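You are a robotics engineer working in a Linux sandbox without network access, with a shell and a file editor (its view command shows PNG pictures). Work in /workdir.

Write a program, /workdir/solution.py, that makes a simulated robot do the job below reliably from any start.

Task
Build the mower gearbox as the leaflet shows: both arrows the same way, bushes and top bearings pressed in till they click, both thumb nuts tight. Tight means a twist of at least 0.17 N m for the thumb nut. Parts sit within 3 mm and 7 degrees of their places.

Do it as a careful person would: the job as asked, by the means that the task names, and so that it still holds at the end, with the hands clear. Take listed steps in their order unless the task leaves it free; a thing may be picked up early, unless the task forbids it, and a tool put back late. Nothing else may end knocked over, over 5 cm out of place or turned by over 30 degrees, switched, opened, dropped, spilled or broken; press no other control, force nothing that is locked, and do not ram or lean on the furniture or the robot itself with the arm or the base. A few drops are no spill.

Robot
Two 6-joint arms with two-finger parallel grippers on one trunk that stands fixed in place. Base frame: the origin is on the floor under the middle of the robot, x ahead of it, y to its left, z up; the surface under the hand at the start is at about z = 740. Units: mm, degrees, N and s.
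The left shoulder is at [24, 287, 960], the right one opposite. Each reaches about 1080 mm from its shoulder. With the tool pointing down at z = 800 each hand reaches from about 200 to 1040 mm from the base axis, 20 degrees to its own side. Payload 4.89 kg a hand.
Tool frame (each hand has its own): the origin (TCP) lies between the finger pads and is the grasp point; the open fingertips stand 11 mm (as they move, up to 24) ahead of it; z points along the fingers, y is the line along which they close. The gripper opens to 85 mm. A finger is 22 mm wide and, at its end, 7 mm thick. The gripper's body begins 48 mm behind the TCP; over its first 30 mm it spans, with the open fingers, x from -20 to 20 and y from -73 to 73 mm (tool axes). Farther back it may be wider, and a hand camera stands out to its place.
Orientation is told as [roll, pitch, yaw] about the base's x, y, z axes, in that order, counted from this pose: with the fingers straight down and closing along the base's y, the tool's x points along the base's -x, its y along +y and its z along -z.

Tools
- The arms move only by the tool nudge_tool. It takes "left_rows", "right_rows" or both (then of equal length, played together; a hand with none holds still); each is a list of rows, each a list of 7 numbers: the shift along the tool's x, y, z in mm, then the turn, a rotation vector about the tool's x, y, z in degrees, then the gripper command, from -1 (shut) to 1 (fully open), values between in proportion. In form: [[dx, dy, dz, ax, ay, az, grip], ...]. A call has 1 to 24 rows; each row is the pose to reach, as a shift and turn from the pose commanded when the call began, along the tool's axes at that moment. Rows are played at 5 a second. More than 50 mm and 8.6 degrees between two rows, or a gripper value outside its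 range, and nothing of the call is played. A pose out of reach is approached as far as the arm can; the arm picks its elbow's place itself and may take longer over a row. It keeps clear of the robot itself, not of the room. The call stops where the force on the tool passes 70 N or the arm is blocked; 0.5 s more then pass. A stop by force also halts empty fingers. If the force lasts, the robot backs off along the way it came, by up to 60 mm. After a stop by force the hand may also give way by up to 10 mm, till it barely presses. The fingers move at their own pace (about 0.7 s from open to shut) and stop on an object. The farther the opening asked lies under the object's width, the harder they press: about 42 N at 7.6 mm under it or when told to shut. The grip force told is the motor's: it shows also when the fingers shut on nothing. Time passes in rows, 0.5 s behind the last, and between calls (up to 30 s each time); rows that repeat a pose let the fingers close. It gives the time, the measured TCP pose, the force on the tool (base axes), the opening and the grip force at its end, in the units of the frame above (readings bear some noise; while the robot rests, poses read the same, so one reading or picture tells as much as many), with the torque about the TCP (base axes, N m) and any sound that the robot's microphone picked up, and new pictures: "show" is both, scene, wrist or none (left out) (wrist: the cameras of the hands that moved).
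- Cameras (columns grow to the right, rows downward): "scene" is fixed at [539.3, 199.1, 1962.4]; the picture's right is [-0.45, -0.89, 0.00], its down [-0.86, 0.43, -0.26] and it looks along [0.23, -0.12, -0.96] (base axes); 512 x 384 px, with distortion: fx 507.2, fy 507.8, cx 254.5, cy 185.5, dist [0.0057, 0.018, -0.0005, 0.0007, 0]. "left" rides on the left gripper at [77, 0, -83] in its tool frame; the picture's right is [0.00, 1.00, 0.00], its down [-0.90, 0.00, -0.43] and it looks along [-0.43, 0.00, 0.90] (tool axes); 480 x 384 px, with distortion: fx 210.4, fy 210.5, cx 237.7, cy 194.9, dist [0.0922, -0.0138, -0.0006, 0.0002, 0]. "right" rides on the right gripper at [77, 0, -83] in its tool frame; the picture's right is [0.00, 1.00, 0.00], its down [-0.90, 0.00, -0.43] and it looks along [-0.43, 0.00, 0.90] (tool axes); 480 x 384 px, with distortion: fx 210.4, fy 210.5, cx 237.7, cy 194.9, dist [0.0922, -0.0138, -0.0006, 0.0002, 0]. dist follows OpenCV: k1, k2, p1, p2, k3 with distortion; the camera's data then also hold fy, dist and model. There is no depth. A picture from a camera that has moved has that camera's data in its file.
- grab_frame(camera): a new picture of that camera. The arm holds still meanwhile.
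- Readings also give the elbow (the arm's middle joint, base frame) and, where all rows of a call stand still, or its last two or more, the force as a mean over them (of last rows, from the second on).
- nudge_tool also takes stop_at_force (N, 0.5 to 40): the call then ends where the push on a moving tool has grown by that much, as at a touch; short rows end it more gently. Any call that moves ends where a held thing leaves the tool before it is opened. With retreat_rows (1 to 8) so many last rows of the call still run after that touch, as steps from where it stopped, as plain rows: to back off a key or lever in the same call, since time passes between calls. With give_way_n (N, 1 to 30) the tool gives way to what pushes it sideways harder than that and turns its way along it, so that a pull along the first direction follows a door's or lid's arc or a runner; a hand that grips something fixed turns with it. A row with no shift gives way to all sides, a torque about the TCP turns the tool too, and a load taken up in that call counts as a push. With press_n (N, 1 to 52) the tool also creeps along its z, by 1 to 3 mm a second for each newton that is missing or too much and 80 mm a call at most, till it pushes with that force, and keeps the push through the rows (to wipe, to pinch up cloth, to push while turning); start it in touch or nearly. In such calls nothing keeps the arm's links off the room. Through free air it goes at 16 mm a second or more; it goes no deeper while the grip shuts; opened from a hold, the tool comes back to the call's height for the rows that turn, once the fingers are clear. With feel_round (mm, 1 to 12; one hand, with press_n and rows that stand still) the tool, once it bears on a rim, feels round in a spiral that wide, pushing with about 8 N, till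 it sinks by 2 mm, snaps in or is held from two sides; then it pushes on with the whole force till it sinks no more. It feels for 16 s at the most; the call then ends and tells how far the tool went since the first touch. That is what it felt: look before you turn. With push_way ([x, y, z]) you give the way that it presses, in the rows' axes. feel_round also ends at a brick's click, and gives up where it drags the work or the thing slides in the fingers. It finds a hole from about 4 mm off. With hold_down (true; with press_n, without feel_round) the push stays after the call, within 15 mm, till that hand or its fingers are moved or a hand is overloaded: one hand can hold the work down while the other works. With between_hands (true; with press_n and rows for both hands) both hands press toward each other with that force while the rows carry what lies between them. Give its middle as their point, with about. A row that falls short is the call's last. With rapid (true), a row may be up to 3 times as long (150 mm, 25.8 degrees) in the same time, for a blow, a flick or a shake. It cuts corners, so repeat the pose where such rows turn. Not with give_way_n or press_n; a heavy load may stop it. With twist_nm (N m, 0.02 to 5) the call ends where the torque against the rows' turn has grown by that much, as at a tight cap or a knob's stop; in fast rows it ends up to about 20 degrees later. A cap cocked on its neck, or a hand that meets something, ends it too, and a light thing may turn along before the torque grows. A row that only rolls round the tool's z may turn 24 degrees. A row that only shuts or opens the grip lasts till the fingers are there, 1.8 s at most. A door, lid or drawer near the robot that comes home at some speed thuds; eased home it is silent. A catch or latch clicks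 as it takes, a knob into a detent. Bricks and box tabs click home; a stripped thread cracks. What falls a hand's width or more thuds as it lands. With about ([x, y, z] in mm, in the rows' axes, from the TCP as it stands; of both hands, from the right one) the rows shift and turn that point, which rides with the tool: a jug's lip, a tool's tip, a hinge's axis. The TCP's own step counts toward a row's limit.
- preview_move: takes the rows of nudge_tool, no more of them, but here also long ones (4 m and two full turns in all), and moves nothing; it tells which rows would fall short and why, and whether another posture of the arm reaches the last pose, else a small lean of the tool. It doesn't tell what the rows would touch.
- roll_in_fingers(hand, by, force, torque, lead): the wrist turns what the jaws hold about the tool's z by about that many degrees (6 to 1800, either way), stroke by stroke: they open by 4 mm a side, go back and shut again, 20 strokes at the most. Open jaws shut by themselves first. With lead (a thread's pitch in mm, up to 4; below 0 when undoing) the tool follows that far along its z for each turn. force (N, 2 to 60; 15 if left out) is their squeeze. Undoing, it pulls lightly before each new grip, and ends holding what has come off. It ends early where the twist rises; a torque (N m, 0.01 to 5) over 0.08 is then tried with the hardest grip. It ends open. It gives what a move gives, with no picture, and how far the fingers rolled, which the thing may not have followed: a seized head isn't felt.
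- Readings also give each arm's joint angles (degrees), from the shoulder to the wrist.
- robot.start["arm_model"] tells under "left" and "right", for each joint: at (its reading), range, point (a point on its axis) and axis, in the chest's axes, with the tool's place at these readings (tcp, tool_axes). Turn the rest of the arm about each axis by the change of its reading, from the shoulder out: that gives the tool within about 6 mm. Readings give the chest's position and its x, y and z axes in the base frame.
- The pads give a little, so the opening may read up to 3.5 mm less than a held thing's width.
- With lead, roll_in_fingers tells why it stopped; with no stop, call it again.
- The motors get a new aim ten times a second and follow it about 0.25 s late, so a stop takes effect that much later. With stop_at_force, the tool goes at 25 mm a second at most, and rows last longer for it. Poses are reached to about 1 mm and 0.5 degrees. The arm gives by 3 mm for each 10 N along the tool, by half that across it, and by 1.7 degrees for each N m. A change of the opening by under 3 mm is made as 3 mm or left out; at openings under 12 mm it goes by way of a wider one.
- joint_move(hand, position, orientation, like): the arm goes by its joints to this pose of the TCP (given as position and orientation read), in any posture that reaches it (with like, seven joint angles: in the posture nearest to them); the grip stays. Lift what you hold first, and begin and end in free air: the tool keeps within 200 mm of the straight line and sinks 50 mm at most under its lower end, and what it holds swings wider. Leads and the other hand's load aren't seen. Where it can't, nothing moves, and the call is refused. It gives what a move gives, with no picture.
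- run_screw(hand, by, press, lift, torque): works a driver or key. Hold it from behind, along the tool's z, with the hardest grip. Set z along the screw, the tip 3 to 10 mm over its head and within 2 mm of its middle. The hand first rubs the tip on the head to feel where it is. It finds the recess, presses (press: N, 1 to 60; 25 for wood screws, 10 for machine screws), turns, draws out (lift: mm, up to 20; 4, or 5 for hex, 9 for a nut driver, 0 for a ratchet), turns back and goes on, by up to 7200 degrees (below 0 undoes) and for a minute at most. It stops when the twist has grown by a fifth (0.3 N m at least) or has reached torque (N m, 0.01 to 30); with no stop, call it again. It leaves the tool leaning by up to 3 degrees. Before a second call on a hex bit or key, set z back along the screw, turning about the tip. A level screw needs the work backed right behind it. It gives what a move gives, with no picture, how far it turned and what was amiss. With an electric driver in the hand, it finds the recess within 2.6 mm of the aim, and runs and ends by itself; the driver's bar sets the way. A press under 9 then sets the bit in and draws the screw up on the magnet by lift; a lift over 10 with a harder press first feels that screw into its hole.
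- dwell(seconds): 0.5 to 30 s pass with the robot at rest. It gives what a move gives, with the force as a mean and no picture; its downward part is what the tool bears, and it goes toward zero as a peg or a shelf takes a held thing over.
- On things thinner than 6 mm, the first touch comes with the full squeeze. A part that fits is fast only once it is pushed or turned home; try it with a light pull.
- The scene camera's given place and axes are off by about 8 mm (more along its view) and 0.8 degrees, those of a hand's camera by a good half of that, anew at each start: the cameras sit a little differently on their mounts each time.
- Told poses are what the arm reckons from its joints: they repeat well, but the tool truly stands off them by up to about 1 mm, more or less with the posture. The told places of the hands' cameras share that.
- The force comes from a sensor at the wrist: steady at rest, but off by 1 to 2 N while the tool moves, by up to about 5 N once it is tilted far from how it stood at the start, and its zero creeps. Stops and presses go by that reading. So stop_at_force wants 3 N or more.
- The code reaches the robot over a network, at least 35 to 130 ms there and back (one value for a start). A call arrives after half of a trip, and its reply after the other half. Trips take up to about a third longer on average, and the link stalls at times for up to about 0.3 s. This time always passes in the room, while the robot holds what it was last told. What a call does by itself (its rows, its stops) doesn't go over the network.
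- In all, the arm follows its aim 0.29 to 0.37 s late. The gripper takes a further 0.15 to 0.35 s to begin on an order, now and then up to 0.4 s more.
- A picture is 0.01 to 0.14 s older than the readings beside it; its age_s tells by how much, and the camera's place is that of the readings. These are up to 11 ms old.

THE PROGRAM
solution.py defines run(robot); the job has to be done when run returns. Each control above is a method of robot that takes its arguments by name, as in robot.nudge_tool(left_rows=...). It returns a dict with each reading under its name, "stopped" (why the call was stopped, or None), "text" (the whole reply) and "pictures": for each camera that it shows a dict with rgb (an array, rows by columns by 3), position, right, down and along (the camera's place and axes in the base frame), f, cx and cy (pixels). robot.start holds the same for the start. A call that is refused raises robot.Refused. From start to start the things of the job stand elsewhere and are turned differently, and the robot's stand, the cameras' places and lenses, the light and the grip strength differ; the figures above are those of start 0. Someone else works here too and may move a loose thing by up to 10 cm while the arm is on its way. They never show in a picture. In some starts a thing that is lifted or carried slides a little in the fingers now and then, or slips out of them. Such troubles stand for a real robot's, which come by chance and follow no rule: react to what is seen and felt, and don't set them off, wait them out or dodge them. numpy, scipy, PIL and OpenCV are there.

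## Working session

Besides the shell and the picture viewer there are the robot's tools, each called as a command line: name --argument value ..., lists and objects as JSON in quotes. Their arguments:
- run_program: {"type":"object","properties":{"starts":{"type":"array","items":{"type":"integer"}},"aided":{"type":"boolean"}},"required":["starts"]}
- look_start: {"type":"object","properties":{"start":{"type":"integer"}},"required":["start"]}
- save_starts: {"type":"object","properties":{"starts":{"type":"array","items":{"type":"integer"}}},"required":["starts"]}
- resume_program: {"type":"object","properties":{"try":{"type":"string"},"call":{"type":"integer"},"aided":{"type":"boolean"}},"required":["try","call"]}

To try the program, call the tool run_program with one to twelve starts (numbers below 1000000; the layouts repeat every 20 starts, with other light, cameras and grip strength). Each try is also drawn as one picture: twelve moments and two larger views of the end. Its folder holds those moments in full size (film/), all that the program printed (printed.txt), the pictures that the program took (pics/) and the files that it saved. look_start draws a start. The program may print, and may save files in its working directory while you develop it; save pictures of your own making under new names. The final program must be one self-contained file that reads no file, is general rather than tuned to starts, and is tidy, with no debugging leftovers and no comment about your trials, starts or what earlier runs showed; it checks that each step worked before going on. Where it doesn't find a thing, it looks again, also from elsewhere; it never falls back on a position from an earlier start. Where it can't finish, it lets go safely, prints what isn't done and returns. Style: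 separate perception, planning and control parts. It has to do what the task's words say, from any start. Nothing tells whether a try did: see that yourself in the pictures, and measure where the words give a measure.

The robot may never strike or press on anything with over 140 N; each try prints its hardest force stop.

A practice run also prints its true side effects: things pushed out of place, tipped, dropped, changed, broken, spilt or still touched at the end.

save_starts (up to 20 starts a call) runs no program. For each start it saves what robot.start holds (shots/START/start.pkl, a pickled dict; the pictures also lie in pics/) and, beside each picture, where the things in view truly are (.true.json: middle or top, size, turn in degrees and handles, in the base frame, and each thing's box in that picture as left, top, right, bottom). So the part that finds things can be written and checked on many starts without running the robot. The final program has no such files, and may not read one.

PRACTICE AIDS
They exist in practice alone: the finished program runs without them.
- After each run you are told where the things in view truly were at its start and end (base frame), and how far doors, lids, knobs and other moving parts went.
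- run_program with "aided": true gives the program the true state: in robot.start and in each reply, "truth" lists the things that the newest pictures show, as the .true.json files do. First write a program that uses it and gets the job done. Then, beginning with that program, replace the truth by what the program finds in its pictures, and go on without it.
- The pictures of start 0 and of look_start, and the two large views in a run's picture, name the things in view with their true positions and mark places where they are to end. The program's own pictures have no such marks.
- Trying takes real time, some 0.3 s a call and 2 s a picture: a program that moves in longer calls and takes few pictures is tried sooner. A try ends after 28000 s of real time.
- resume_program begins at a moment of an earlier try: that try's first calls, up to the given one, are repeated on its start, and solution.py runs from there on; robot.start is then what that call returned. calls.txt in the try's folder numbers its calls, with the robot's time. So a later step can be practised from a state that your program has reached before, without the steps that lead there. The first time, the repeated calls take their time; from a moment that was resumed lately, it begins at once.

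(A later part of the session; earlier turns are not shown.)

```bash
cd /workdir; cat src/12_base.py src/14_parts.py
```

```text
# ----------------------------------------------------------------------------------------------
# Perception: the base, the cover and the cameras' mounts
# ----------------------------------------------------------------------------------------------

@dataclass(frozen=True)
class Frame:
    """The place and heading of a thing that stands level."""
    place: np.ndarray
    yaw: float

    @cached_property
    def axes(self):
        return attitude(self.yaw)

    def point(self, along, across=0.0, height=0.0):
        return self.place + self.axes @ [along, across, height]

    def local(self, points):
        return (points - self.place) @ self.axes

    def moved(self, shift):
        return Frame(self.place + shift, self.yaw)


def level_pose(values):
    return values[:3], attitude(values[3])


def arrow_outline(tail, across, z, sign):
    corners = [(0, -2.5), (17, -2.5), (17, -6.2), (30, 0), (17, 6.2), (17, 2.5), (0, 2.5)]
    return Outline.polygon([(tail + x, across + y) for x, y in corners], z, sign, 3.0)


def straight_sides(half_length, half_width, corner, z, spacing=5.0):
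    """The straight stretches round a rounded rectangle about the body's middle, counter-clockwise."""
    a, b, m = half_length, half_width, BODY_MIDDLE
    ends = [((m - a + corner, -b), (m + a - corner, -b)), ((m + a, corner - b), (m + a, b - corner)),
            ((m + a - corner, b), (m - a + corner, b)), ((m - a, b - corner), (m - a, corner - b))]
    return Outline.join([Outline.line((*p, z), (*q, z), 0, spacing) for p, q in ends])


def facing_away(outline, eye):
    """The stretches of a counter-clockwise top edge whose side wall the eye cannot see."""
    return outline.only((np.cross(outline.tangents, UP) * (eye - outline.points)).sum(1) < 0)


def hidden_by_block(points, eye, half_width, top):
    """Which points lie behind the gearbox's body, if that is so wide and reaches up to top."""
    heights = np.linspace(points[:, 2] + 0.5, top, 8)
    on_ray = points + ((heights - points[:, 2]) / (eye[2] - points[:, 2]))[..., None] * (eye - points)
    corner = np.maximum(np.abs(on_ray[..., :2] - [BODY_MIDDLE, 0]) - [106 - 22, half_width - 22], 0)
    return (np.linalg.norm(corner, axis=-1) < 23).any(0) & (points[:, 2] < top - 1)


def open_holes(z, shaft_radius, stud_radius, taken):
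    return ([Outline.circle((x, 0, z), shaft_radius, 1) for x in HOLES if x not in taken]
            + [Outline.circle((x, 0, z), stud_radius, 1, 20) for x in STUDS if x not in taken])


def base_outline(eye, taken=(), covered=False):
    """The base's edges as seen from eye, in its own frame, without the holes that are taken."""
    dots = [Outline.circle((BODY_MIDDLE + x, y, FLANGE_TOP), 3.25, 1, 14) for x in (-112.2, 112.2) for y in (-39.1, 39.1)]
    edges = dots + [facing_away(straight_sides(122, 50, 16, FLANGE_TOP), eye)]
    if not covered:
        edges += [arrow_outline(28.3, 24.0, DECK_TOP, 1)] + open_holes(DECK_TOP, 7.8, 6.25, taken)
    outline = Outline.join(edges)
    return outline.only(~hidden_by_block(outline.points, eye, 40, DECK_TOP + covered * COVER_SHOULDER))


def cover_outline(eye, taken=()):
    """The cover's edges as seen from eye, in its own frame, without the holes that are taken."""
    edges = [straight_sides(106, 21, 16, COVER_TOP), facing_away(straight_sides(106, 40, 30, COVER_SHOULDER), eye),
             arrow_outline(29.0, 30.3, COVER_SHOULDER, -1)]
    outline = Outline.join(edges + open_holes(COVER_TOP, 9.3, 5.4, taken))
    return outline.only(~hidden_by_block(outline.points, eye, 21, COVER_TOP))


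def locate_body(views, outline_from, guess, spread=4.0, swing=2.0, heights=(0.0,)):
    """Finds the base or the cover within so many mm and degrees of a guess. Gives its frame and the fit."""
    for blur, step, turn in ((2.5, 2.5, 2.0), (1.0, 1.0, 0.7)):
        shifts, trials = level_grid(spread, step), []
        for height, yaw in itertools.product(heights, guess.yaw + turn * np.arange(-round(swing / turn), round(swing / turn) + 1)):
            frame = Frame(guess.place + height * UP, yaw)
            scores = sum(match(view, outline_from(frame.local(view.eye)).placed(frame.place, frame.axes), shifts, blur) for view in views)
            trials.append((scores.max(), Frame(frame.place + shifts[scores.argmax()], yaw)))
        guess = max(trials, key=lambda trial: trial[0])[1]
        spread, swing, heights = 3.0, 1.4, (0.0,) if len(heights) == 1 else (-2.0, 0.0, 2.0)
    fit = fit_outline(views, lambda view, _: outline_from(guess.local(view.eye)), level_pose,
                      [*guess.place, guess.yaw], [5, 5, 1 if len(heights) == 1 else 5, 5])
    return Frame(fit.values[:3], fit.values[3]), fit


class Chart:
    """A tint that pictures show, laid out over the bench and averaged over those pictures."""
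    STEP = 3.0
    XS, YS = np.arange(500.0, 1230.0, STEP), np.arange(-820.0, 820.0, STEP)

    def __init__(self, views, tint, z, speck=0):
        """With speck, only what stands out within a square of so many cells is kept."""
        points = np.stack(np.broadcast_arrays(self.XS[:, None], self.YS[None], z), -1)
        total, weights = np.zeros(points.shape[:2]), np.zeros(points.shape[:2])
        for view in views:
            steep = (view.eye[2] - z) / np.linalg.norm(points - view.eye, axis=-1)
            near, layer = steep > 0.55, np.zeros(steep.shape, np.float32)
            pixels = view.project(points[near])
            layer[near] = tint(view.hues(pixels))
            if speck:
                layer = cv2.morphologyEx(layer, cv2.MORPH_TOPHAT, np.ones((speck, speck), np.uint8))
            weight = view.clear(pixels) * steep[near] ** (2 if speck else 6)
            total[near] += weight * layer[near]
            weights[near] += weight
        self.seen = weights > 1e-3
        self.values = (total / (weights + (0.5 if speck else 1e-6))).astype(np.float32)

    def places(self, chosen):
        rows, columns = np.nonzero(chosen)
        return np.c_[self.XS[rows], self.YS[columns]]

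    def peaks(self, count):
        """The places on the bench under the chart's highest spots."""
        scores = cv2.GaussianBlur(self.values, (0, 0), 0.8)
        chosen = (scores == maximum_filter(scores, 5)) & (scores > 0.03) & (self.XS[:, None] > BENCH_FRONT)
        return [np.r_[place, BENCH_Z] for place in self.places(chosen)[np.argsort(-scores[chosen])[:count]]]

    def oblongs(self, half_length, half_width, count=3):
        """The middles and headings where the chart is most like a lone oblong of this size."""
        signed = np.where(self.seen, self.values - 0.5, 0).astype(np.float32)
        line = np.arange(-50, 51) * self.STEP
        yaws, scores = np.arange(0.0, 180.0, 4.0), []
        for yaw in yaws:
            x, y = line[:, None], line[None]
            c, s, _ = heading(yaw)
            outside = np.maximum(np.abs(c * x + s * y) - half_length, np.abs(c * y - s * x) - half_width)
            inner, rim = outside < 0, (outside > 6) & (outside < 20)
            scores.append(cv2.filter2D(signed, -1, (inner / inner.sum() - rim / rim.sum()).astype(np.float32), borderType=cv2.BORDER_CONSTANT))
        best, turned = np.max(scores, 0), np.argmax(scores, 0)
        rows, columns = np.nonzero((best == maximum_filter(best, 31)) & (best > 0.4))
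        order = np.argsort(-best[rows, columns])[:count]
        return [(np.array([self.XS[r], self.YS[c], BENCH_Z]), yaws[turned[r, c]]) for r, c in zip(rows[order], columns[order])]


def greyness(hues):
    return np.clip((hues[..., 1] - 0.17) / 0.2, 0, 1)


def shine(hues):
    """Like greyness, but it takes in steel that mirrors some of the wood."""
    return np.clip((hues[..., 1] - 0.05) / 0.3, 0, 1)


def redness(hues):
    return np.clip((hues[..., 0] - 0.25) / 0.2, 0, 1)


def learn_wood(views):
    """Takes the commonest hue of a camera's pictures of the bench as that of the wood."""
    camera = views[0].camera
    hues = np.concatenate([view.hues(np.argwhere(view.mask.T)[::7]) for view in views]) + camera.wood
    warmth = hues[:, 0] - hues[:, 1]
    camera.wood = np.median(hues[warmth > 0.6 * np.percentile(warmth, 75)], 0)


def best_views(views, point, count):
    """The views that show a point most squarely."""
    seeing = [view for view in views if view.sees(point + level_grid(40, 20)).mean() > 0.5]
    return sorted(seeing, key=lambda view: apart(view.eye, point))[:count]


def find_body(views, outline_from, tint, level, half_size, heights=(0.0,)):
    """Searches pictures of the bench for the base or the cover, by colour first and then by its edges."""
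    found = []
    for middle, yaw in Chart(views, tint, BENCH_Z + level).oblongs(*half_size):
        for view, turn in itertools.product(best_views(views, middle, 2), (yaw, yaw + 180)):
            guess = Frame(middle - BODY_MIDDLE * heading(turn), turn)
            found.append(locate_body([view], outline_from, guess, 20.0, 6.0, heights))
        if any(fit.share > 0.6 for _, fit in found):
            break
    found = [(frame, fit) for frame, fit in found if fit.share > 0.45 and fit.count > 70]
    return max(found, key=lambda pair: pair[1].count)[0] if found else None


def calibrate(views, guess):
    """Finds a camera's true mount from pictures of the bare base. Gives the base's frame, or None."""
    camera = views[0].camera
    frames = [locate_body([view], base_outline, guess, 25.0, 4.0, (-12.0, -6.0, 0.0, 6.0, 12.0)) for view in views]
    good = [(view, frame) for view, (frame, fit) in zip(views, frames) if fit.share > 0.45 and fit.count > 60]
    if len(good) < 4:
        return None
    values = np.r_[camera.error, guess.place[:2], BENCH_Z, guess.yaw]
    for reach in (2.0, 1.5, 1.25):
        traced = []
        for view, frame in good:
            outline = base_outline(frame.local(view.eye))
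            pixels, normals, found = trace(view, outline.placed(frame.place, frame.axes), reach)
            traced.append((view, outline.points[found], pixels[found], normals[found]))

        def misses(trial):
            place, axes = level_pose(trial[6:])
            off = []
            for view, points, pixels, normals in traced:
                view.mount(trial[:6])
                off.append(((view.project(points @ axes.T + place) - pixels) * normals).sum(1))
            return off + [[3 * (trial[8] - BENCH_Z)]]

        values = least_squares(lambda trial: np.concatenate(misses(trial)), values, loss=soft_loss(1), f_scale=0.3 * reach, x_scale='jac').x
        errors = [np.median(np.abs(off)) for off in misses(values)[:-1]]
        base = Frame(values[6:9], values[9])
        good = [(view, base) for view, _ in good]
    agreed = np.median(errors) < 0.6
    if agreed:
        camera.error = values[:6]
    for view in views:
        view.mount(camera.error)
    return base if agreed else None


# ----------------------------------------------------------------------------------------------
# Perception: the round parts
# ----------------------------------------------------------------------------------------------

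HUES = {'steel': np.linspace((-0.3, 0.45), (-0.1, 0.24), 12),
        'bronze': np.linspace((0.38, -0.35), (-0.14, 0.1), 24),
        'brass': np.r_[np.linspace((0.12, -0.66), (-0.14, -0.33), 12), np.linspace((-0.14, -0.33), (-0.29, 0.08), 12)]}


def hidden_by_tiers(points, eye, tiers):
    """Which points lie behind a stack of cylinders on the z axis."""
    ray = eye - points
    rise = np.where(np.abs(ray[:, 2]) < 1e-6, 1e-6, ray[:, 2])
    closest = -(points[:, :2] * ray[:, :2]).sum(1) / np.maximum((ray[:, :2] ** 2).sum(1), 1e-9)
    hidden = np.zeros(len(points), bool)
    for bottom, top, radius in tiers:
        ends = np.clip(np.sort([(bottom + 0.2 - points[:, 2]) / rise, (top - 0.2 - points[:, 2]) / rise], 0), 0, 1)
        nearest = points[:, :2] + np.clip(closest, *ends)[:, None] * ray[:, :2]
        hidden |= (ends[1] > ends[0]) & (np.linalg.norm(nearest, axis=1) < radius - 0.1)
    return hidden


def part_outline(kind, eye):
    """A part's edges as seen from eye, in its own frame: the origin at its foot, z along its axis."""
    def rim(z, radius, sign=0):
        return Outline.circle((0, 0, z), radius, sign, int(np.clip(3.2 * radius, 20, 48)))

    edges = [rim(z, radius) for z, radius in kind.rims + kind.lower_rims * bool(eye[2] < kind.height)]
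    off_axis, towards = np.hypot(eye[0], eye[1]), np.degrees(np.arctan2(eye[1], eye[0]))
    slant = off_axis / np.linalg.norm(eye - kind.height / 2 * UP)
    for bottom, top, radius in kind.walls:
        if off_axis > 1.5 * radius and (top - bottom) * slant > 2.5:
            for side in (-1, 1):
                foot = radius * heading(towards + side * np.degrees(np.arccos(radius / off_axis)))
                edges.append(Outline.line(foot + (bottom + 0.5) * UP, foot + (top - 0.5) * UP, 0, 2.0 / slant))
    outline = Outline.join(edges)
    solids = [(bottom + 0.5, top - 0.8, radius - 0.1) for bottom, top, radius in kind.walls] + list(kind.cores)
    outline = outline.only(~hidden_by_tiers(outline.points, eye, solids))
    if kind.bore and not -0.3 * off_axis < eye[2] < kind.height + 0.3 * off_axis:
        radius, mouth = kind.bore
        outline = Outline.join([outline, rim(kind.height - mouth, radius, 1) if eye[2] > 0 else rim(mouth, radius, -1)])
    return outline


def face_outline(kind):
    """The edges of a part's top face, which are its sharpest ones."""
    return Outline.join([Outline.circle((0, 0, kind.height), radius, sign) for radius, sign in zip(kind.face, (1, 0)) if radius])


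def locate_part(view, kind, guess, spread):
    """Finds an upright part within so many mm of a guess at its foot. Gives the foot, or None."""
    face = face_outline(kind)
    for blur, step in ((1.5, 1.0), (0.8, 0.4)):
        shifts = level_grid(spread, step)
        guess, spread = guess + shifts[match(view, face.placed(guess), shifts, blur).argmax()], 1.6
    fit = fit_outline([view], lambda *_: face, lambda values: (np.r_[values, guess[2]], np.eye(3)), guess[:2], [3, 3], (1.25, 1.0))
    foot = np.r_[fit.values, guess[2]]
    return foot if fit.share > 0.35 and match(view, face.placed(foot), np.zeros((1, 3)), 0.8)[0] > 0.5 * len(face.points) else None


class Overhead:
    """A picture laid out on a level, one cell to the mm, where circles on that level can be searched for."""

    def __init__(self, view, z):
        half = round(1.15 * (view.eye[2] - z))
        line = np.arange(-half, half + 1.0)
        self.points = np.stack(np.broadcast_arrays(view.eye[0] + line[:, None], view.eye[1] + line[None], z), -1)
        self.pixels = view.project(self.points)
        self.edges = edge_field(view.sample(view.tones(), self.pixels), 0.8) * view.clear(self.pixels)[..., None]

    def circles(self, radius, dark=False):
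        """Per cell, how much the picture shows a circle round it (up to 1), or else a dark disc."""
        line = np.arange(-int(radius) - 2, int(radius) + 3.0)
        x, y = np.meshgrid(line, line)
        band, angle = np.exp(-0.5 * ((np.hypot(x, y) - radius) / 0.6) ** 2), np.arctan2(y, x) * (1 if dark else 2)
        kernels = [(band * wave(angle) / band.sum()).astype(np.float32) for wave in (np.cos, np.sin)]
        return sum(cv2.filter2D(self.edges[..., k + 2 * (not dark)], -1, kernel) for k, kernel in enumerate(kernels))

    def peaks(self, scores, least):
        chosen = (scores == maximum_filter(scores, 9)) & (scores > least)
        return list(zip(scores[chosen], self.points[chosen]))


@dataclass
class Sighting:
    """How well a kind of part, standing at a place, explains the pictures."""
    kind: Kind
    foot: np.ndarray
    agreement: float
    score: float


def looks_like(views, points, metal):
    """A score for the points being of this metal. Glints wash colours out, so the warmest picture counts."""
    warmest = min((np.median(view.hues(view.project(points)), 0) for view in views), key=lambda hue: hue[1])
    return max(10 - 130 * np.linalg.norm(HUES[metal] - warmest, axis=1).min(), -16)


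def level_faces(kind):
    """Circles on those upper faces of a part that are wide enough to show its colour: height, radius."""
    top = [(kind.height, np.mean(kind.face))] * (kind is not DOWEL)
    return top + [(z, 20) for _, z, radius in kind.tiers if radius >= 25]


def judge(views, kind, guess):
    """Tries a kind of part within 3 mm of a guess at its foot."""
    top = guess + kind.height * UP
    views = sorted((view for view in views if view.sees(top + level_grid(6, 6)).mean() > 0.7), key=lambda view: apart(view.eye, top))[:4]
    if not views:
        return Sighting(kind, guess, 0.0, -100.0)
    outlines, shifts = [part_outline(kind, view.eye - guess).placed(guess) for view in views], level_grid(3, 1.0)
    sums = sum(match(view, outline, shifts, 0.8) for view, outline in zip(views, outlines))
    visible = sum(view.sees(outline.points).sum() for view, outline in zip(views, outlines))
    foot = guess + shifts[sums.argmax()]
    colour = sum(looks_like(views, Outline.circle(foot + z * UP, radius).points, kind.metal) for z, radius in level_faces(kind))
    return Sighting(kind, foot, sums.max() / max(visible, 1), (sums.max() - 0.42 * visible) / len(views) + colour)


def find_rings(views):
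    """Searches pictures for upright parts by their dark bores. Gives, for each place, a sighting of every kind."""
    spots = []
    for view in views:
        level = Overhead(view, BENCH_Z + 18)
        wide = level.circles(5.3, True) + np.max([level.circles(radius) for radius in (9, 11, 12)], 0)
        narrow = level.circles(3.9, True) + np.maximum(level.circles(6.2), level.circles(12))
        spots += [(score, point, view) for score, point in level.peaks(np.maximum(wide, narrow), 1.25)]
    places, tried = [], []
    for _, point, view in sorted(spots, key=lambda spot: -spot[0]):
        if all(apart(point, other) > 8 for other in tried):
            tried.append(point)
            tops = [view.on_level(view.project(point), BENCH_Z + kind.height - kind.bore[1])[0] for kind in RINGS]
            sightings = [judge(views, kind, np.r_[top[:2], BENCH_Z]) for kind, top in zip(RINGS, tops)]
            places.append(sorted(sightings, key=lambda sighting: -sighting.score))
    found = []
    for place in sorted(places, key=lambda place: -place[0].score):
        best = place[0]
        if best.agreement > 0.45 and best.score > 12 and all(apart(best.foot, other[0].foot) > best.kind.radius + other[0].kind.radius - 3 for other in found):
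            found.append(place)
    return found


def identify(places, kinds):
    """Shares the places out among the kinds that are wanted, one for each entry. Gives the sightings that hold up."""
    if not places or not kinds:
        return []
    table = [[next(sighting for sighting in place if sighting.kind is kind) for kind in kinds] for place in places]
    rows, columns = linear_sum_assignment([[max(sighting.score, 0) for sighting in row] for row in table], maximize=True)
    chosen = [(table[row][column], places[row][0]) for row, column in zip(rows, columns)]
    return [sighting for sighting, best in chosen if sighting.agreement > 0.45 and sighting.score > max(8, best.score - 25)]


def rack_outline(_eye):
    a, b = RACK_HALF
    return Outline.join([Outline.polygon([(-a, -b), (a, -b), (a, b), (-a, b)], RACK_TOP)] + [Outline.circle((x, 0, RACK_TOP), 6.3, count=12) for x in RACK_HOLES])


def find_rack(views):
    """Searches pictures for the block with the three shafts. Gives its frame, x towards the long shaft, or None."""
    tops = np.array([(x, 0, RACK_FLOOR + seat.kind.height) for x, seat in zip(RACK_HOLES, SHAFT_SEATS)])

    def grey_tops(near, points):
        """How grey the least grey of the three tops is, for each set of them."""
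        pixels = [view.project(points) for view in near]
        seen = np.array([view.clear(each) for view, each in zip(near, pixels)])
        grey = np.array([shine(view.hues(each)) for view, each in zip(near, pixels)])
        return ((grey * seen).sum(0) / np.maximum(seen.sum(0), 1)).min(-1)

    found = []
    for spot in Chart(views, shine, BENCH_Z + tops[1, 2], 5).peaks(12):
        near = best_views(views, spot + RACK_TOP * UP, 6)
        frames = [Frame(spot, yaw) for yaw in np.arange(0.0, 360.0, 3.0)]
        greys = grey_tops(near, np.array([tops @ frame.axes.T + spot for frame in frames])) if near else [0]
        if max(greys) > 0.15:
            frame, fit = locate_body(near[:3], rack_outline, frames[np.argmax(greys)], 5.0, 4.0)
            if fit.share > 0.6:
                turned = [Frame(np.r_[frame.place[:2], BENCH_Z], frame.yaw + turn) for turn in (0, 180)]
                found += [(fit.share + grey_tops(near, tops @ each.axes.T + each.place), each) for each in turned]
    return max(found, key=lambda pair: pair[0])[1] if found else None


def find_leaflet(views, base):
    """Gives the ends of the leaflet's lower edge, the right one first, or None."""
    chart = Chart(views, greyness, BENCH_Z)
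    cells = np.stack(np.broadcast_arrays(chart.XS[:, None], chart.YS[None], BENCH_Z), -1)
    on_base = (np.abs(base.local(cells)[..., :2] - [BODY_MIDDLE, 0]) < [135, 62]).all(-1)
    paper = (chart.values > 0.5) & (cells[..., 0] > 940) & (np.abs(cells[..., 1]) < 640) & ~on_base
    count, labels, stats, _ = cv2.connectedComponentsWithStats(cv2.morphologyEx(paper.astype(np.uint8), cv2.MORPH_OPEN, np.ones((3, 3), np.uint8)))
    if count < 2 or stats[1:, cv2.CC_STAT_AREA].max() < 400:
        return None
    hull = cv2.convexHull(chart.places(labels == 1 + stats[1:, cv2.CC_STAT_AREA].argmax()).astype(np.float32))[:, 0].astype(float)
    hull = cv2.approxPolyDP(hull.astype(np.float32), 4.0, True)[:, 0].astype(float)
    left, right = max(zip(hull, np.roll(hull, -1, 0)), key=lambda edge: edge[0][1] - edge[1][1])
    return np.r_[right, BENCH_Z], np.r_[left, BENCH_Z]


def gearbox_outline(eye, filled, covered):
    """The edges of the gearbox as far as it is built, in the base's frame."""
    taken = {seat.along for seat in filled if (seat.height > DECK_TOP + COVER_SHOULDER) == covered and seat.kind.bore}
    edges = [base_outline(eye, taken, covered)]
    if covered:
        edges.append(cover_outline(eye - DECK_TOP * UP, taken).placed(DECK_TOP * UP))
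    for along in taken:
        seat = max((seat for seat in filled if seat.along == along and seat.kind.bore), key=lambda seat: seat.height)
        if seat.kind in (BUSH, DOWEL, NUT, BEARING):
            edges.append(face_outline(seat.kind).placed(np.array([along, 0, seat.height])))
    return Outline.join(edges)
```

```bash
cd /workdir; cat src/20_reach.py src/22_scene.py src/24_plans.py
```

```text
# ----------------------------------------------------------------------------------------------
# Planning: reach and room
# ----------------------------------------------------------------------------------------------

EYE_IN_TOOL = np.array([77.0, 0.0, -83.0])


class Reach:
    """What one arm reaches in its working posture, from the lengths of its links."""

    def __init__(self, model, chest):
        point, axis = np.array(model['point']) + chest, np.array(model['axis'])
        self.shoulder = point[0]
        self.upper = np.linalg.norm(np.cross(point[3] - point[1], axis[1]))
        self.fore = np.linalg.norm(np.cross(point[4] - point[3], axis[1]))
        self.offset = (point[6] - point[0]) @ axis[1]
        self.wrist = abs((point[6] - point[5]) @ axis[5])
        self.hand = abs((np.array(model['tcp']) + chest - point[5]) @ axis[6])

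    def solve(self, pose):
        """The elbow's bend, the wrist's roll and the arm's azimuth."""
        axes = pose.axes
        out = pose.position - self.hand * axes[:, 2] - self.shoulder
        azimuth = np.degrees(np.arctan2(out[1], out[0]) - np.arcsin(np.clip(self.offset / np.hypot(out[0], out[1]), -1, 1)))
        across = heading(azimuth + 90)
        link = np.cross(axes[:, 2], across)
        link /= np.linalg.norm(link)
        span = out - self.wrist * link - self.offset * across
        bend = (span @ span - self.upper ** 2 - self.fore ** 2) / (2 * self.upper * self.fore)
        return np.degrees(np.arccos(np.clip(bend, -1, 1))), np.degrees(np.arctan2(-axes[:, 1] @ link, -axes[:, 0] @ link)), azimuth

    def azimuth(self, point):
        return self.solve(Pose(point))[2]

    def holds(self, pose, bend=20.0):
        elbow, roll, _ = self.solve(pose)
        return bend <= elbow <= 135 and abs(roll) <= 168

    def unwound(self, pose):
        """The same pose, with its yaw counted as the wrist has to roll."""
        azimuth = self.solve(pose)[2]
        return replace(pose, yaw=azimuth + wrap(pose.yaw - azimuth))

    def nearest(self, pose, bend=16.0):
        """The pose, drawn towards the shoulder till the arm reaches it."""
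        inward = (self.shoulder - pose.position) * [1, 1, 0]
        step = 3 * inward / np.linalg.norm(inward)
        for _ in range(150):
            if self.solve(pose)[0] >= bend:
                break
            pose = pose.moved(step)
        return pose


def eye_at(place, yaw, tilt):
    """The tool pose that brings the camera to a place."""
    turned = Pose(np.array(place, float), yaw, tilt)
    return turned.moved(-turned.axes @ EYE_IN_TOOL)


def sighting(target, distance, yaw, tilt, slant=20.0):
    """The tool pose whose camera sees a target from so far, along a ray that slants so much from the fingers."""
    ray = Pose(target, yaw, tilt).axes @ [-np.sin(np.radians(slant)), 0, np.cos(np.radians(slant))]
    return eye_at(target - distance * ray, yaw, tilt)


def line(start, goal, step, turn=8.0):
    """Evenly spaced poses from just after start up to goal."""
    shift, swing, lean = goal.position - start.position, goal.yaw - start.yaw, goal.tilt - start.tilt
    count = int(np.ceil(max(np.linalg.norm(shift) / step, np.hypot(swing, lean) / turn, 1e-6)))
    return [Pose(start.position + shift * t, start.yaw + swing * t, start.tilt + lean * t) for t in np.arange(1, count + 1) / count]


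def prism(place, yaw, half, corner, top, bottom=0.0):
    """Points on the top and the walls of an upright block with rounded corners."""
    half = np.array(half, float)
    grid = np.stack(np.meshgrid(*(np.linspace(-h, h, int(h / 3) + 2) for h in half), indexing='ij'), -1)
    core = np.clip(grid, corner - half, half - corner)
    grid = core + (grid - core) * corner / np.maximum(np.linalg.norm(grid - core, axis=-1, keepdims=True), corner)
    rim = np.concatenate([grid[0], grid[-1], grid[1:-1, 0], grid[1:-1, -1]])
    layers = [np.insert(grid.reshape(-1, 2), 2, top, 1)] + [np.insert(rim, 2, z, 1) for z in np.arange(top - 7, bottom, -7)]
    return np.concatenate(layers) @ attitude(yaw).T + place


def column(foot, radius, top):
    return prism(foot, 0.0, (radius, radius), radius, top)


def part_points(kind, foot):
    hub = column(foot, min(kind.radius, 12.5), kind.height)
    return np.r_[hub, column(foot, kind.radius, kind.grip_height - 1.5)] if kind.cores else hub


def cover_points(frame):
    middle = frame.point(BODY_MIDDLE)
    return np.r_[prism(middle, frame.yaw, COVER_HALF, 25, COVER_SHOULDER), prism(middle, frame.yaw, (106, 21), 14, COVER_TOP, COVER_SHOULDER)]


def beside(points, frame, half):
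    """The level distance of points from the oblong of the base or the cover."""
    return np.linalg.norm(np.maximum(np.abs(frame.local(points)[..., :2] - [BODY_MIDDLE, 0]) - half, 0), axis=-1)


@dataclass(eq=False)
class Part:
    kind: Kind
    foot: np.ndarray


@dataclass
class Scene:
    """What is known of the bench: where things stand and how far the gearbox is built."""
    base: Frame = None
    cover: Frame = None
    rack: Frame = None
    leaflet: tuple = None
    loose: list = field(default_factory=list)
    filled: list = field(default_factory=list)
    covered: bool = False

    def gearbox_outline(self, eye):
        return gearbox_outline(eye, self.filled, self.covered)

    def gearbox_points(self):
        base, middle = self.base, self.base.point(BODY_MIDDLE)
        points = [prism(middle, base.yaw, BASE_HALF, 12, FLANGE_TOP), prism(middle, base.yaw, COVER_HALF, 25, DECK_TOP, FLANGE_TOP)]
        points += [column(base.point(along), 4, STUD_TOP) for along in STUDS]
        points += [part_points(seat.kind, base.point(seat.along, 0, seat.height)) for seat in self.filled]
        return points + [cover_points(base.moved(DECK_TOP * UP))] * self.covered

    def fixture_points(self):
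        points = [np.zeros((0, 3))]
        if self.rack:
            points.append(prism(self.rack.place, self.rack.yaw, RACK_HALF, 1, RACK_TOP))
        if self.leaflet:
            right, left = self.leaflet
            along = (left - right) / apart(left, right)
            edge = right + np.arange(-20, apart(left, right) + 20, 10)[:, None] * along
            points += [edge + z * (UP + 0.42 * np.cross(along, UP)) for z in np.arange(0, 270, 12)]
        return points

    def obstacles(self, *left_out):
        """Points on everything that the hand must not hit."""
        points = self.fixture_points() + [part_points(part.kind, part.foot) for part in self.loose if part not in left_out]
        if self.base and 'gearbox' not in left_out:
            points += self.gearbox_points()
        if self.cover and 'cover' not in left_out:
            points.append(cover_points(self.cover))
        return np.concatenate(points)

    def missing(self, kinds=RINGS):
        """One entry for each part that is neither built in nor known to stand on the bench."""
        return [kind for kind in kinds for _ in range(kind.count - sum(thing.kind is kind for thing in self.loose + self.filled))]

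    def note(self, places):
        """Takes in where pictures show parts: those that were missing, and those that have been moved."""
        bodies = [(frame, half) for frame, half in ((self.base, BASE_HALF), (self.cover, COVER_HALF)) if frame]
        places = [place for place in places if all(beside(place[0].foot, *body) > 3 for body in bodies)]
        unseen = [part for part in self.loose if all(apart(place[0].foot, part.foot) > 10 for place in places)]

        def news():
            return [place for place in places if all(apart(place[0].foot, part.foot) > 10 for part in self.loose)]

        self.loose += [Part(sighting.kind, sighting.foot) for sighting in identify(news(), self.missing())]
        for best, *_ in news():
            near = [part for part in unseen if part.kind is best.kind and apart(part.foot, best.foot) < 115]
            if near and best.agreement > 0.6:
                part = min(near, key=lambda part: apart(part.foot, best.foot))
                unseen.remove(part)
                part.foot = best.foot


@dataclass(frozen=True)
class Grip:
    """Where the fingers take a thing: its width there, how high their tips end, and how far they open for it."""
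    width: float
    height: float
    opening: float

    def pose(self, foot, yaw, tilt):
        """A leaning finger is set so that its lowest corner ends at the grip's height."""
        aside = np.clip(tilt / 4, -5, 5)
        tips = Pose(foot + (self.height + (11 - abs(aside)) * abs(np.sin(np.radians(tilt)))) * UP, yaw, tilt)
        return tips.moved(-tips.axes @ [aside, 0, fingertip_lead(self.width)])


BASE_GRIP = Grip(80, FLANGE_TOP + 2.5, 85)
COVER_GRIP = Grip(42, COVER_SHOULDER + 2, 62)


def part_grip(kind, to_mount=True):
    """A part that is only to be set down again is taken as low as it allows."""
    return Grip(kind.grip_width, kind.grip_height if to_mount or kind.cores else 3.5, kind.grip_width + 16)


@dataclass
class Hold:
    """How a thing sits in the hand: its foot in the tool's frame, and the tilt at which it hangs upright."""
    kind: Kind            # None for the cover
    grip: Grip
    foot: np.ndarray
    tilt: float

    @property
    def box(self):
        half, height = ((self.kind.radius,) * 2, self.kind.height) if self.kind else (COVER_HALF, COVER_TOP)
        return np.array([[(-half[0], half[0]), (-half[1], half[1]), (0, height)]])

    def pose(self, foot, yaw):
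        turned = Pose(foot, yaw, self.tilt)
        return turned.moved(-turned.axes @ self.foot)


def gap_to_boxes(points, boxes):
    out = np.maximum(np.maximum(boxes[:, :, 0] - points[:, None], points[:, None] - boxes[:, :, 1]), 0)
    return np.sqrt((out * out).sum(2).min(initial=1e6))


def room(poses, openings, obstacles, hold=None, least=-1.0):
    """How near the hand and its load come to the obstacles. The count ends early once that is under least."""
    boxes, gap = np.array([box for opening in openings for box in hand_boxes(opening)]), 40.0
    for pose in poses:
        offsets = obstacles - pose.position
        offsets = offsets[(np.abs(offsets[:, :2]).max(1) < 170) & (offsets[:, 2] > (-130 if hold else -60))]
        gap = min(gap, gap_to_boxes(offsets @ pose.axes, boxes))
        if hold:
            gap = min(gap, gap_to_boxes((offsets - pose.axes @ hold.foot) @ attitude(pose.yaw), hold.box))
        if gap < least:
            break
    return gap


def room_to_descend(pose, grip, tips_z, obstacles):
    """The room for the open hand on its way straight down to a pose whose fingertips end at tips_z."""
    return room([pose.raised(rise) for rise in (0, 12, 25, 40, 60)], [grip.opening], obstacles[obstacles[:, 2] > tips_z - 0.8], least=3)


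# ----------------------------------------------------------------------------------------------
# Planning: routes, looks, grasps and places
# ----------------------------------------------------------------------------------------------

TILTS = (0, -10, -19, -28, -36, -44)
STEEPEST_MOUNT = 20


def plan_route(reach, start, goal, openings, obstacles, hold=None):
    """The lowest clear way up, across and down. Gives the three legs as lists of poses."""
    goal, routes = reach.unwound(goal), []
    for height in max(start.position[2], goal.position[2]) + np.arange(0, 240, 12):
        corners = [start, start.at_height(height), goal.at_height(height), goal]
        legs = [[reach.nearest(pose) for pose in line(a, b, step, 19)] for a, b, step in zip(corners, corners[1:], (40, 65, 35))]
        poses = [start] + sum(legs, [])
        aside = [pose for a, b in zip(poses, poses[1:]) for pose in line(a, b, 12, 7)
                 if all(apart(pose.position, end.position) + abs(pose.yaw - end.yaw) + abs(pose.tilt - end.tilt) > 3 for end in (start, goal))]
        routes.append((room(aside, openings, obstacles, hold, 6), legs))
        if routes[-1][0] >= 14:
            break
    gap, legs = max(routes, key=lambda route: route[0])
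    return legs if gap >= 6 else None


def plan_look(reach, target, yaw, tilt, distances, opening, obstacles, hold=None, slants=(-6, 0, 9, 18)):
    """A pose so turned whose camera sees the target as squarely and nearly as may be. Gives its cost and the pose."""
    options = sorted((abs(slant + tilt) + 0.2 * (distance - distances[0]), distance, slant) for distance in distances for slant in slants)
    for cost, distance, slant in options:
        pose = sighting(target, distance, yaw, tilt, slant)
        if reach.holds(pose) and room([pose], [opening], obstacles, hold) >= 14:
            way = (pose.position + pose.axes @ EYE_IN_TOOL - target) / distance
            higher = obstacles[obstacles[:, 2] > target[2] + 8] - target
            if distance > 180 or np.linalg.norm(np.cross(higher, way), axis=1).min(initial=99) > 12:
                return cost, pose
    return None


def plan_overviews(arms, target, obstacles):
    """Arms and poses for wide pictures round a point, the best one first and the others from other sides."""
    options = []
    for arm, turn, tilt in itertools.product(arms, np.arange(-160, 161, 40), (0, -15, -30, -44)):
        look = plan_look(arm.reach, target, arm.reach.azimuth(target) + turn, tilt, (240, 280), 85, obstacles, slants=(0, 10, 20, 30))
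        if look:
            options.append((look[0] + 0.3 * abs(tilt), arm, look[1]))
    chosen = []
    for _, arm, pose in sorted(options, key=lambda option: option[0]):
        if all(abs(wrap(pose.yaw - other.yaw)) > 70 for _, other in chosen):
            chosen.append((arm, pose))
    return chosen


@dataclass
class Grasp:
    """A way to take a thing: with which arm, how turned, and from where to look at it first."""
    cost: float
    arm: object
    grip: Grip
    yaw: float
    tilt: float
    look: Pose
    along: float = BODY_MIDDLE


def reaches_down(reach, pose, rise):
    return reach.holds(pose) and reach.holds(pose.raised(rise))


def plan_grasp(arms, part, grip, tilts, obstacles, usable=lambda arm, tilt: True):
    """The best grasp of a part, as upright as its place allows."""
    top = part.foot + part.kind.height * UP
    for tilt in tilts:
        grasps = []
        for arm in arms:
            azimuth = arm.reach.azimuth(part.foot)
            poses = [grip.pose(part.foot, azimuth + turn, tilt) for turn in np.arange(-165, 166, 15)]
            poses = [pose for pose in poses if reaches_down(arm.reach, pose, 36)]
            for pose in poses if poses and usable(arm, tilt) else []:
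                gap = room_to_descend(pose, grip, part.foot[2] + grip.height, obstacles)
                look = gap >= 4 and plan_look(arm.reach, top, pose.yaw, tilt, (135, 160, 190, 220), grip.opening, obstacles)
                if look:
                    cost = abs(tilt) + look[0] + 4 * max(14 - gap, 0) + 0.04 * abs(pose.yaw - arm.pose.yaw) + 10 * arm.parked
                    grasps.append(Grasp(cost, arm, grip, pose.yaw, tilt, look[1]))
        if grasps:
            return min(grasps, key=lambda grasp: grasp.cost)
    return None


def plan_mount(reach, scene, seat, hold):
    """The tool's yaw for putting a part into its seat, and the pose from which to measure the gearbox first."""
    base, options = scene.base, []
    obstacles, foot = scene.obstacles(), base.point(seat.along, 0, seat.height + 3)
    on_axis = np.linalg.norm((obstacles - foot)[:, :2], axis=1) < 5.5
    thinned = np.where(on_axis[:, None], obstacles * UP + foot * [1, 1, 0], obstacles)
    target = base.point(0.6 * seat.along, 0, DECK_TOP + scene.covered * COVER_TOP)
    for turn in np.arange(0, 360, 15):
        pose, askew = hold.pose(foot, base.yaw + turn), abs((turn + 90) % 180 - 90)
        swung = [hold.pose(foot, pose.yaw + swing) for swing in ((-16, 16) if seat.teeth else ())]
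        if all(reaches_down(reach, each, seat.entries[0] - seat.height + 8) for each in [pose] + swung):
            gap = room_to_descend(pose, hold.grip, foot[2] + hold.grip.height - 3, thinned)
            look = gap >= 4 and plan_look(reach, target, pose.yaw, hold.tilt, (185, 210, 235, 260, 290), hold.grip.width, obstacles, hold, (0, 8, 16))
            if look:
                options.append((0.3 * askew + look[0] + 4 * max(12 - gap, 0), pose.yaw, look[1]))
    return min(options, key=lambda option: option[0])[1:] if options else None


def plan_press(arms, scene, seat):
    """The first of the arms that can press on a part upright, its yaw, and a pose from which to measure the gearbox."""
    base, obstacles = scene.base, scene.obstacles()
    over = base.point(seat.along, 0, seat.height + seat.kind.height + 60)
    for arm in arms:
        poses = [arm.reach.unwound(Pose(over, base.yaw + turn)) for turn in (0, 180)]
        for pose in sorted(poses, key=lambda pose: abs(pose.yaw - arm.pose.yaw)):
            if arm.reach.holds(pose, 18):
                look = plan_look(arm.reach, base.point(0.6 * seat.along, 0, 30), pose.yaw, 0, (210, 240, 270), 32, obstacles, slants=(0, 8, 16, 24))
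                if look:
                    return arm, pose.yaw, look[1]
    return None


def foreseen_hold(kind, grip, tilt):
    pose = grip.pose(np.zeros(3), 0.0, tilt)
    return Hold(kind, grip, -pose.axes.T @ pose.position, tilt)


def plan_set_down(arm, scene, takers, banned=None):
    """A free spot for the part in the hand, where one of the takers reaches it upright. Gives the spot and the tool's yaw."""
    obstacles, hold, near = scene.obstacles(), arm.hold, arm.held_foot
    spots = np.array([(x, y, arm.bench_z) for x in np.arange(BENCH_FRONT + 50, 900, 12) for y in np.arange(-570, 571, 12)])
    gaps = cKDTree(obstacles[:, :2]).query(spots[:, :2])[0] - hold.kind.radius
    tall = cKDTree(obstacles[obstacles[:, 2] > BENCH_Z + 40, :2]).query(spots[:, :2])[0]
    free = (gaps > 26) & (tall > 70) & (~banned(spots, hold.kind.radius) if banned else True)
    for spot in sorted(spots[free], key=lambda spot: apart(spot, near)):
        if any(taker.reach.solve(Pose(spot + 120 * UP))[0] >= 32 for taker in takers):
            for yaw in sorted(arm.reach.azimuth(spot) + np.arange(-160, 161, 20), key=lambda yaw: abs(yaw - arm.pose.yaw)):
                pose = hold.pose(spot, yaw)
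                if reaches_down(arm.reach, pose, 50) and room_to_descend(pose, hold.grip, spot[2] + hold.grip.height, obstacles) >= 10:
                    return spot, yaw
    return None


def swept_gap(points, frame, half, shift):
    """How near a sliding body comes to each point."""
    return np.min([beside(points - t * shift, frame, half) for t in np.linspace(0, 1, 2 + int(np.linalg.norm(shift) / 12))], 0)


def plan_slides(frame, half, suits, fixed, loose):
    """Shifts that bring the base or the cover to a place that suits, the easiest first, each with the parts in its way."""
    fixed = fixed[beside(fixed, frame, half) < 330]
    fixed = fixed[np.unique(np.round(fixed[:, :2] / 5), axis=0, return_index=True)[1]]
    rings = [part for part in loose if part.kind in RINGS]
    feet, radii = np.array([part.foot for part in rings]).reshape(-1, 3), np.array([part.kind.radius for part in rings])
    fixed_gap, loose_gap = np.minimum(beside(fixed, frame, half) - 2, 12), np.minimum(beside(feet, frame, half) - radii - 1, 12)
    slides = []
    for shift in level_grid(260, 10):
        moved = frame.moved(shift)
        front = min(moved.point(BODY_MIDDLE + x, y)[0] for x in (-half[0], half[0]) for y in (-half[1], half[1]))
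        if front > BENCH_FRONT + 10 and (beside(fixed, moved, half) > 22).all() and suits(moved):
            if (swept_gap(fixed, frame, half, shift) >= fixed_gap).all():
                blocking = (swept_gap(feet, frame, half, shift) - radii < loose_gap) | (beside(feet, moved, half) - radii < 16)
                slides.append((100 * blocking.sum() + np.linalg.norm(shift), shift, list(itertools.compress(rings, blocking))))
    return [slide[1:] for slide in sorted(slides, key=lambda slide: slide[0])]


def builders(arms, base, bend):
    """The arms that reach both studs with the tool upright."""
    poses = [Pose(base.point(along, 0, STUD_TOP + 45)) for along in STUDS]
    return [arm for arm in arms if all(arm.reach.solve(pose)[0] >= bend for pose in poses)]


def plan_body_grasp(arms, frame, grip, alongs, steepest, obstacles, usable):
    """The best grasp across the base or the cover, at one of these places along it."""
    top = frame.point(BODY_MIDDLE, 0, grip.height + 10)
    for tilt in (tilt for tilt in (0, -8, 8, -16, 16, -24, -32, -40) if abs(tilt) <= steepest):
        grasps = []
        for arm, along, yaw in itertools.product(arms, alongs, (frame.yaw, frame.yaw + 180)):
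            pose = grip.pose(frame.point(along), yaw, tilt)
            if reaches_down(arm.reach, pose, 30) and usable(arm, pose):
                gap = room_to_descend(pose, grip, frame.place[2] + grip.height, obstacles)
                look = gap >= 5 and plan_look(arm.reach, top, yaw, tilt, (200, 230, 260), grip.opening, obstacles, slants=(-4, 4, 12, 20))
                overviews = [] if look or gap < 5 else [pose for _, pose in plan_overviews([arm], top, obstacles)]
                if look or overviews:
                    cost, pose = look or (40, overviews[0])
                    grasps.append(Grasp(cost + 0.3 * abs(along - BODY_MIDDLE) + 3 * max(12 - gap, 0), arm, grip, yaw, tilt, pose, along))
        if grasps:
            return min(grasps, key=lambda grasp: grasp.cost)
    return None


def survey_poses(arm, shift):
    """Three rows of poses from which a hand's camera sees its half of the bench."""
    ys = np.array((590, 410, 230, 50) if arm.outward > 0 else (-560, -390, -220, -60)) + shift[1]

    def facing_out(x, y, z, tilt):
        return eye_at([x + shift[0], y, z], arm.reach.azimuth(np.array([x - 40.0, y, 900])) + 160 * arm.outward, tilt)

    poses = [eye_at([685 + shift[0], y, 990], 0, -10) for y in ys]
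    poses += [facing_out(810, y, 990, -12) for y in ys[::-1]] + [facing_out(930, y, 1015, -28) for y in ys]
    return [arm.reach.nearest(pose, 20) for pose in poses]


def calibration_poses(arm, target):
    """Poses that show the base from all round, so that the camera's mount can be told from the base's place."""
    poses = []
    for roll, side in ((155, -1), (155, 1), (80, 1), (80, -1), (0, -1), (0, 1), (-80, 1), (-80, -1), (-155, -1), (-155, 1)):
        yaw = arm.reach.azimuth(target) + arm.outward * roll
        pose = sighting(target, 230, yaw, -20 if abs(roll) > 100 else 0, 22).moved(70 * side * heading(yaw + 90))
        poses.append(arm.reach.nearest(pose.at_height(max(pose.position[2], 884)), 22))
    return poses
```

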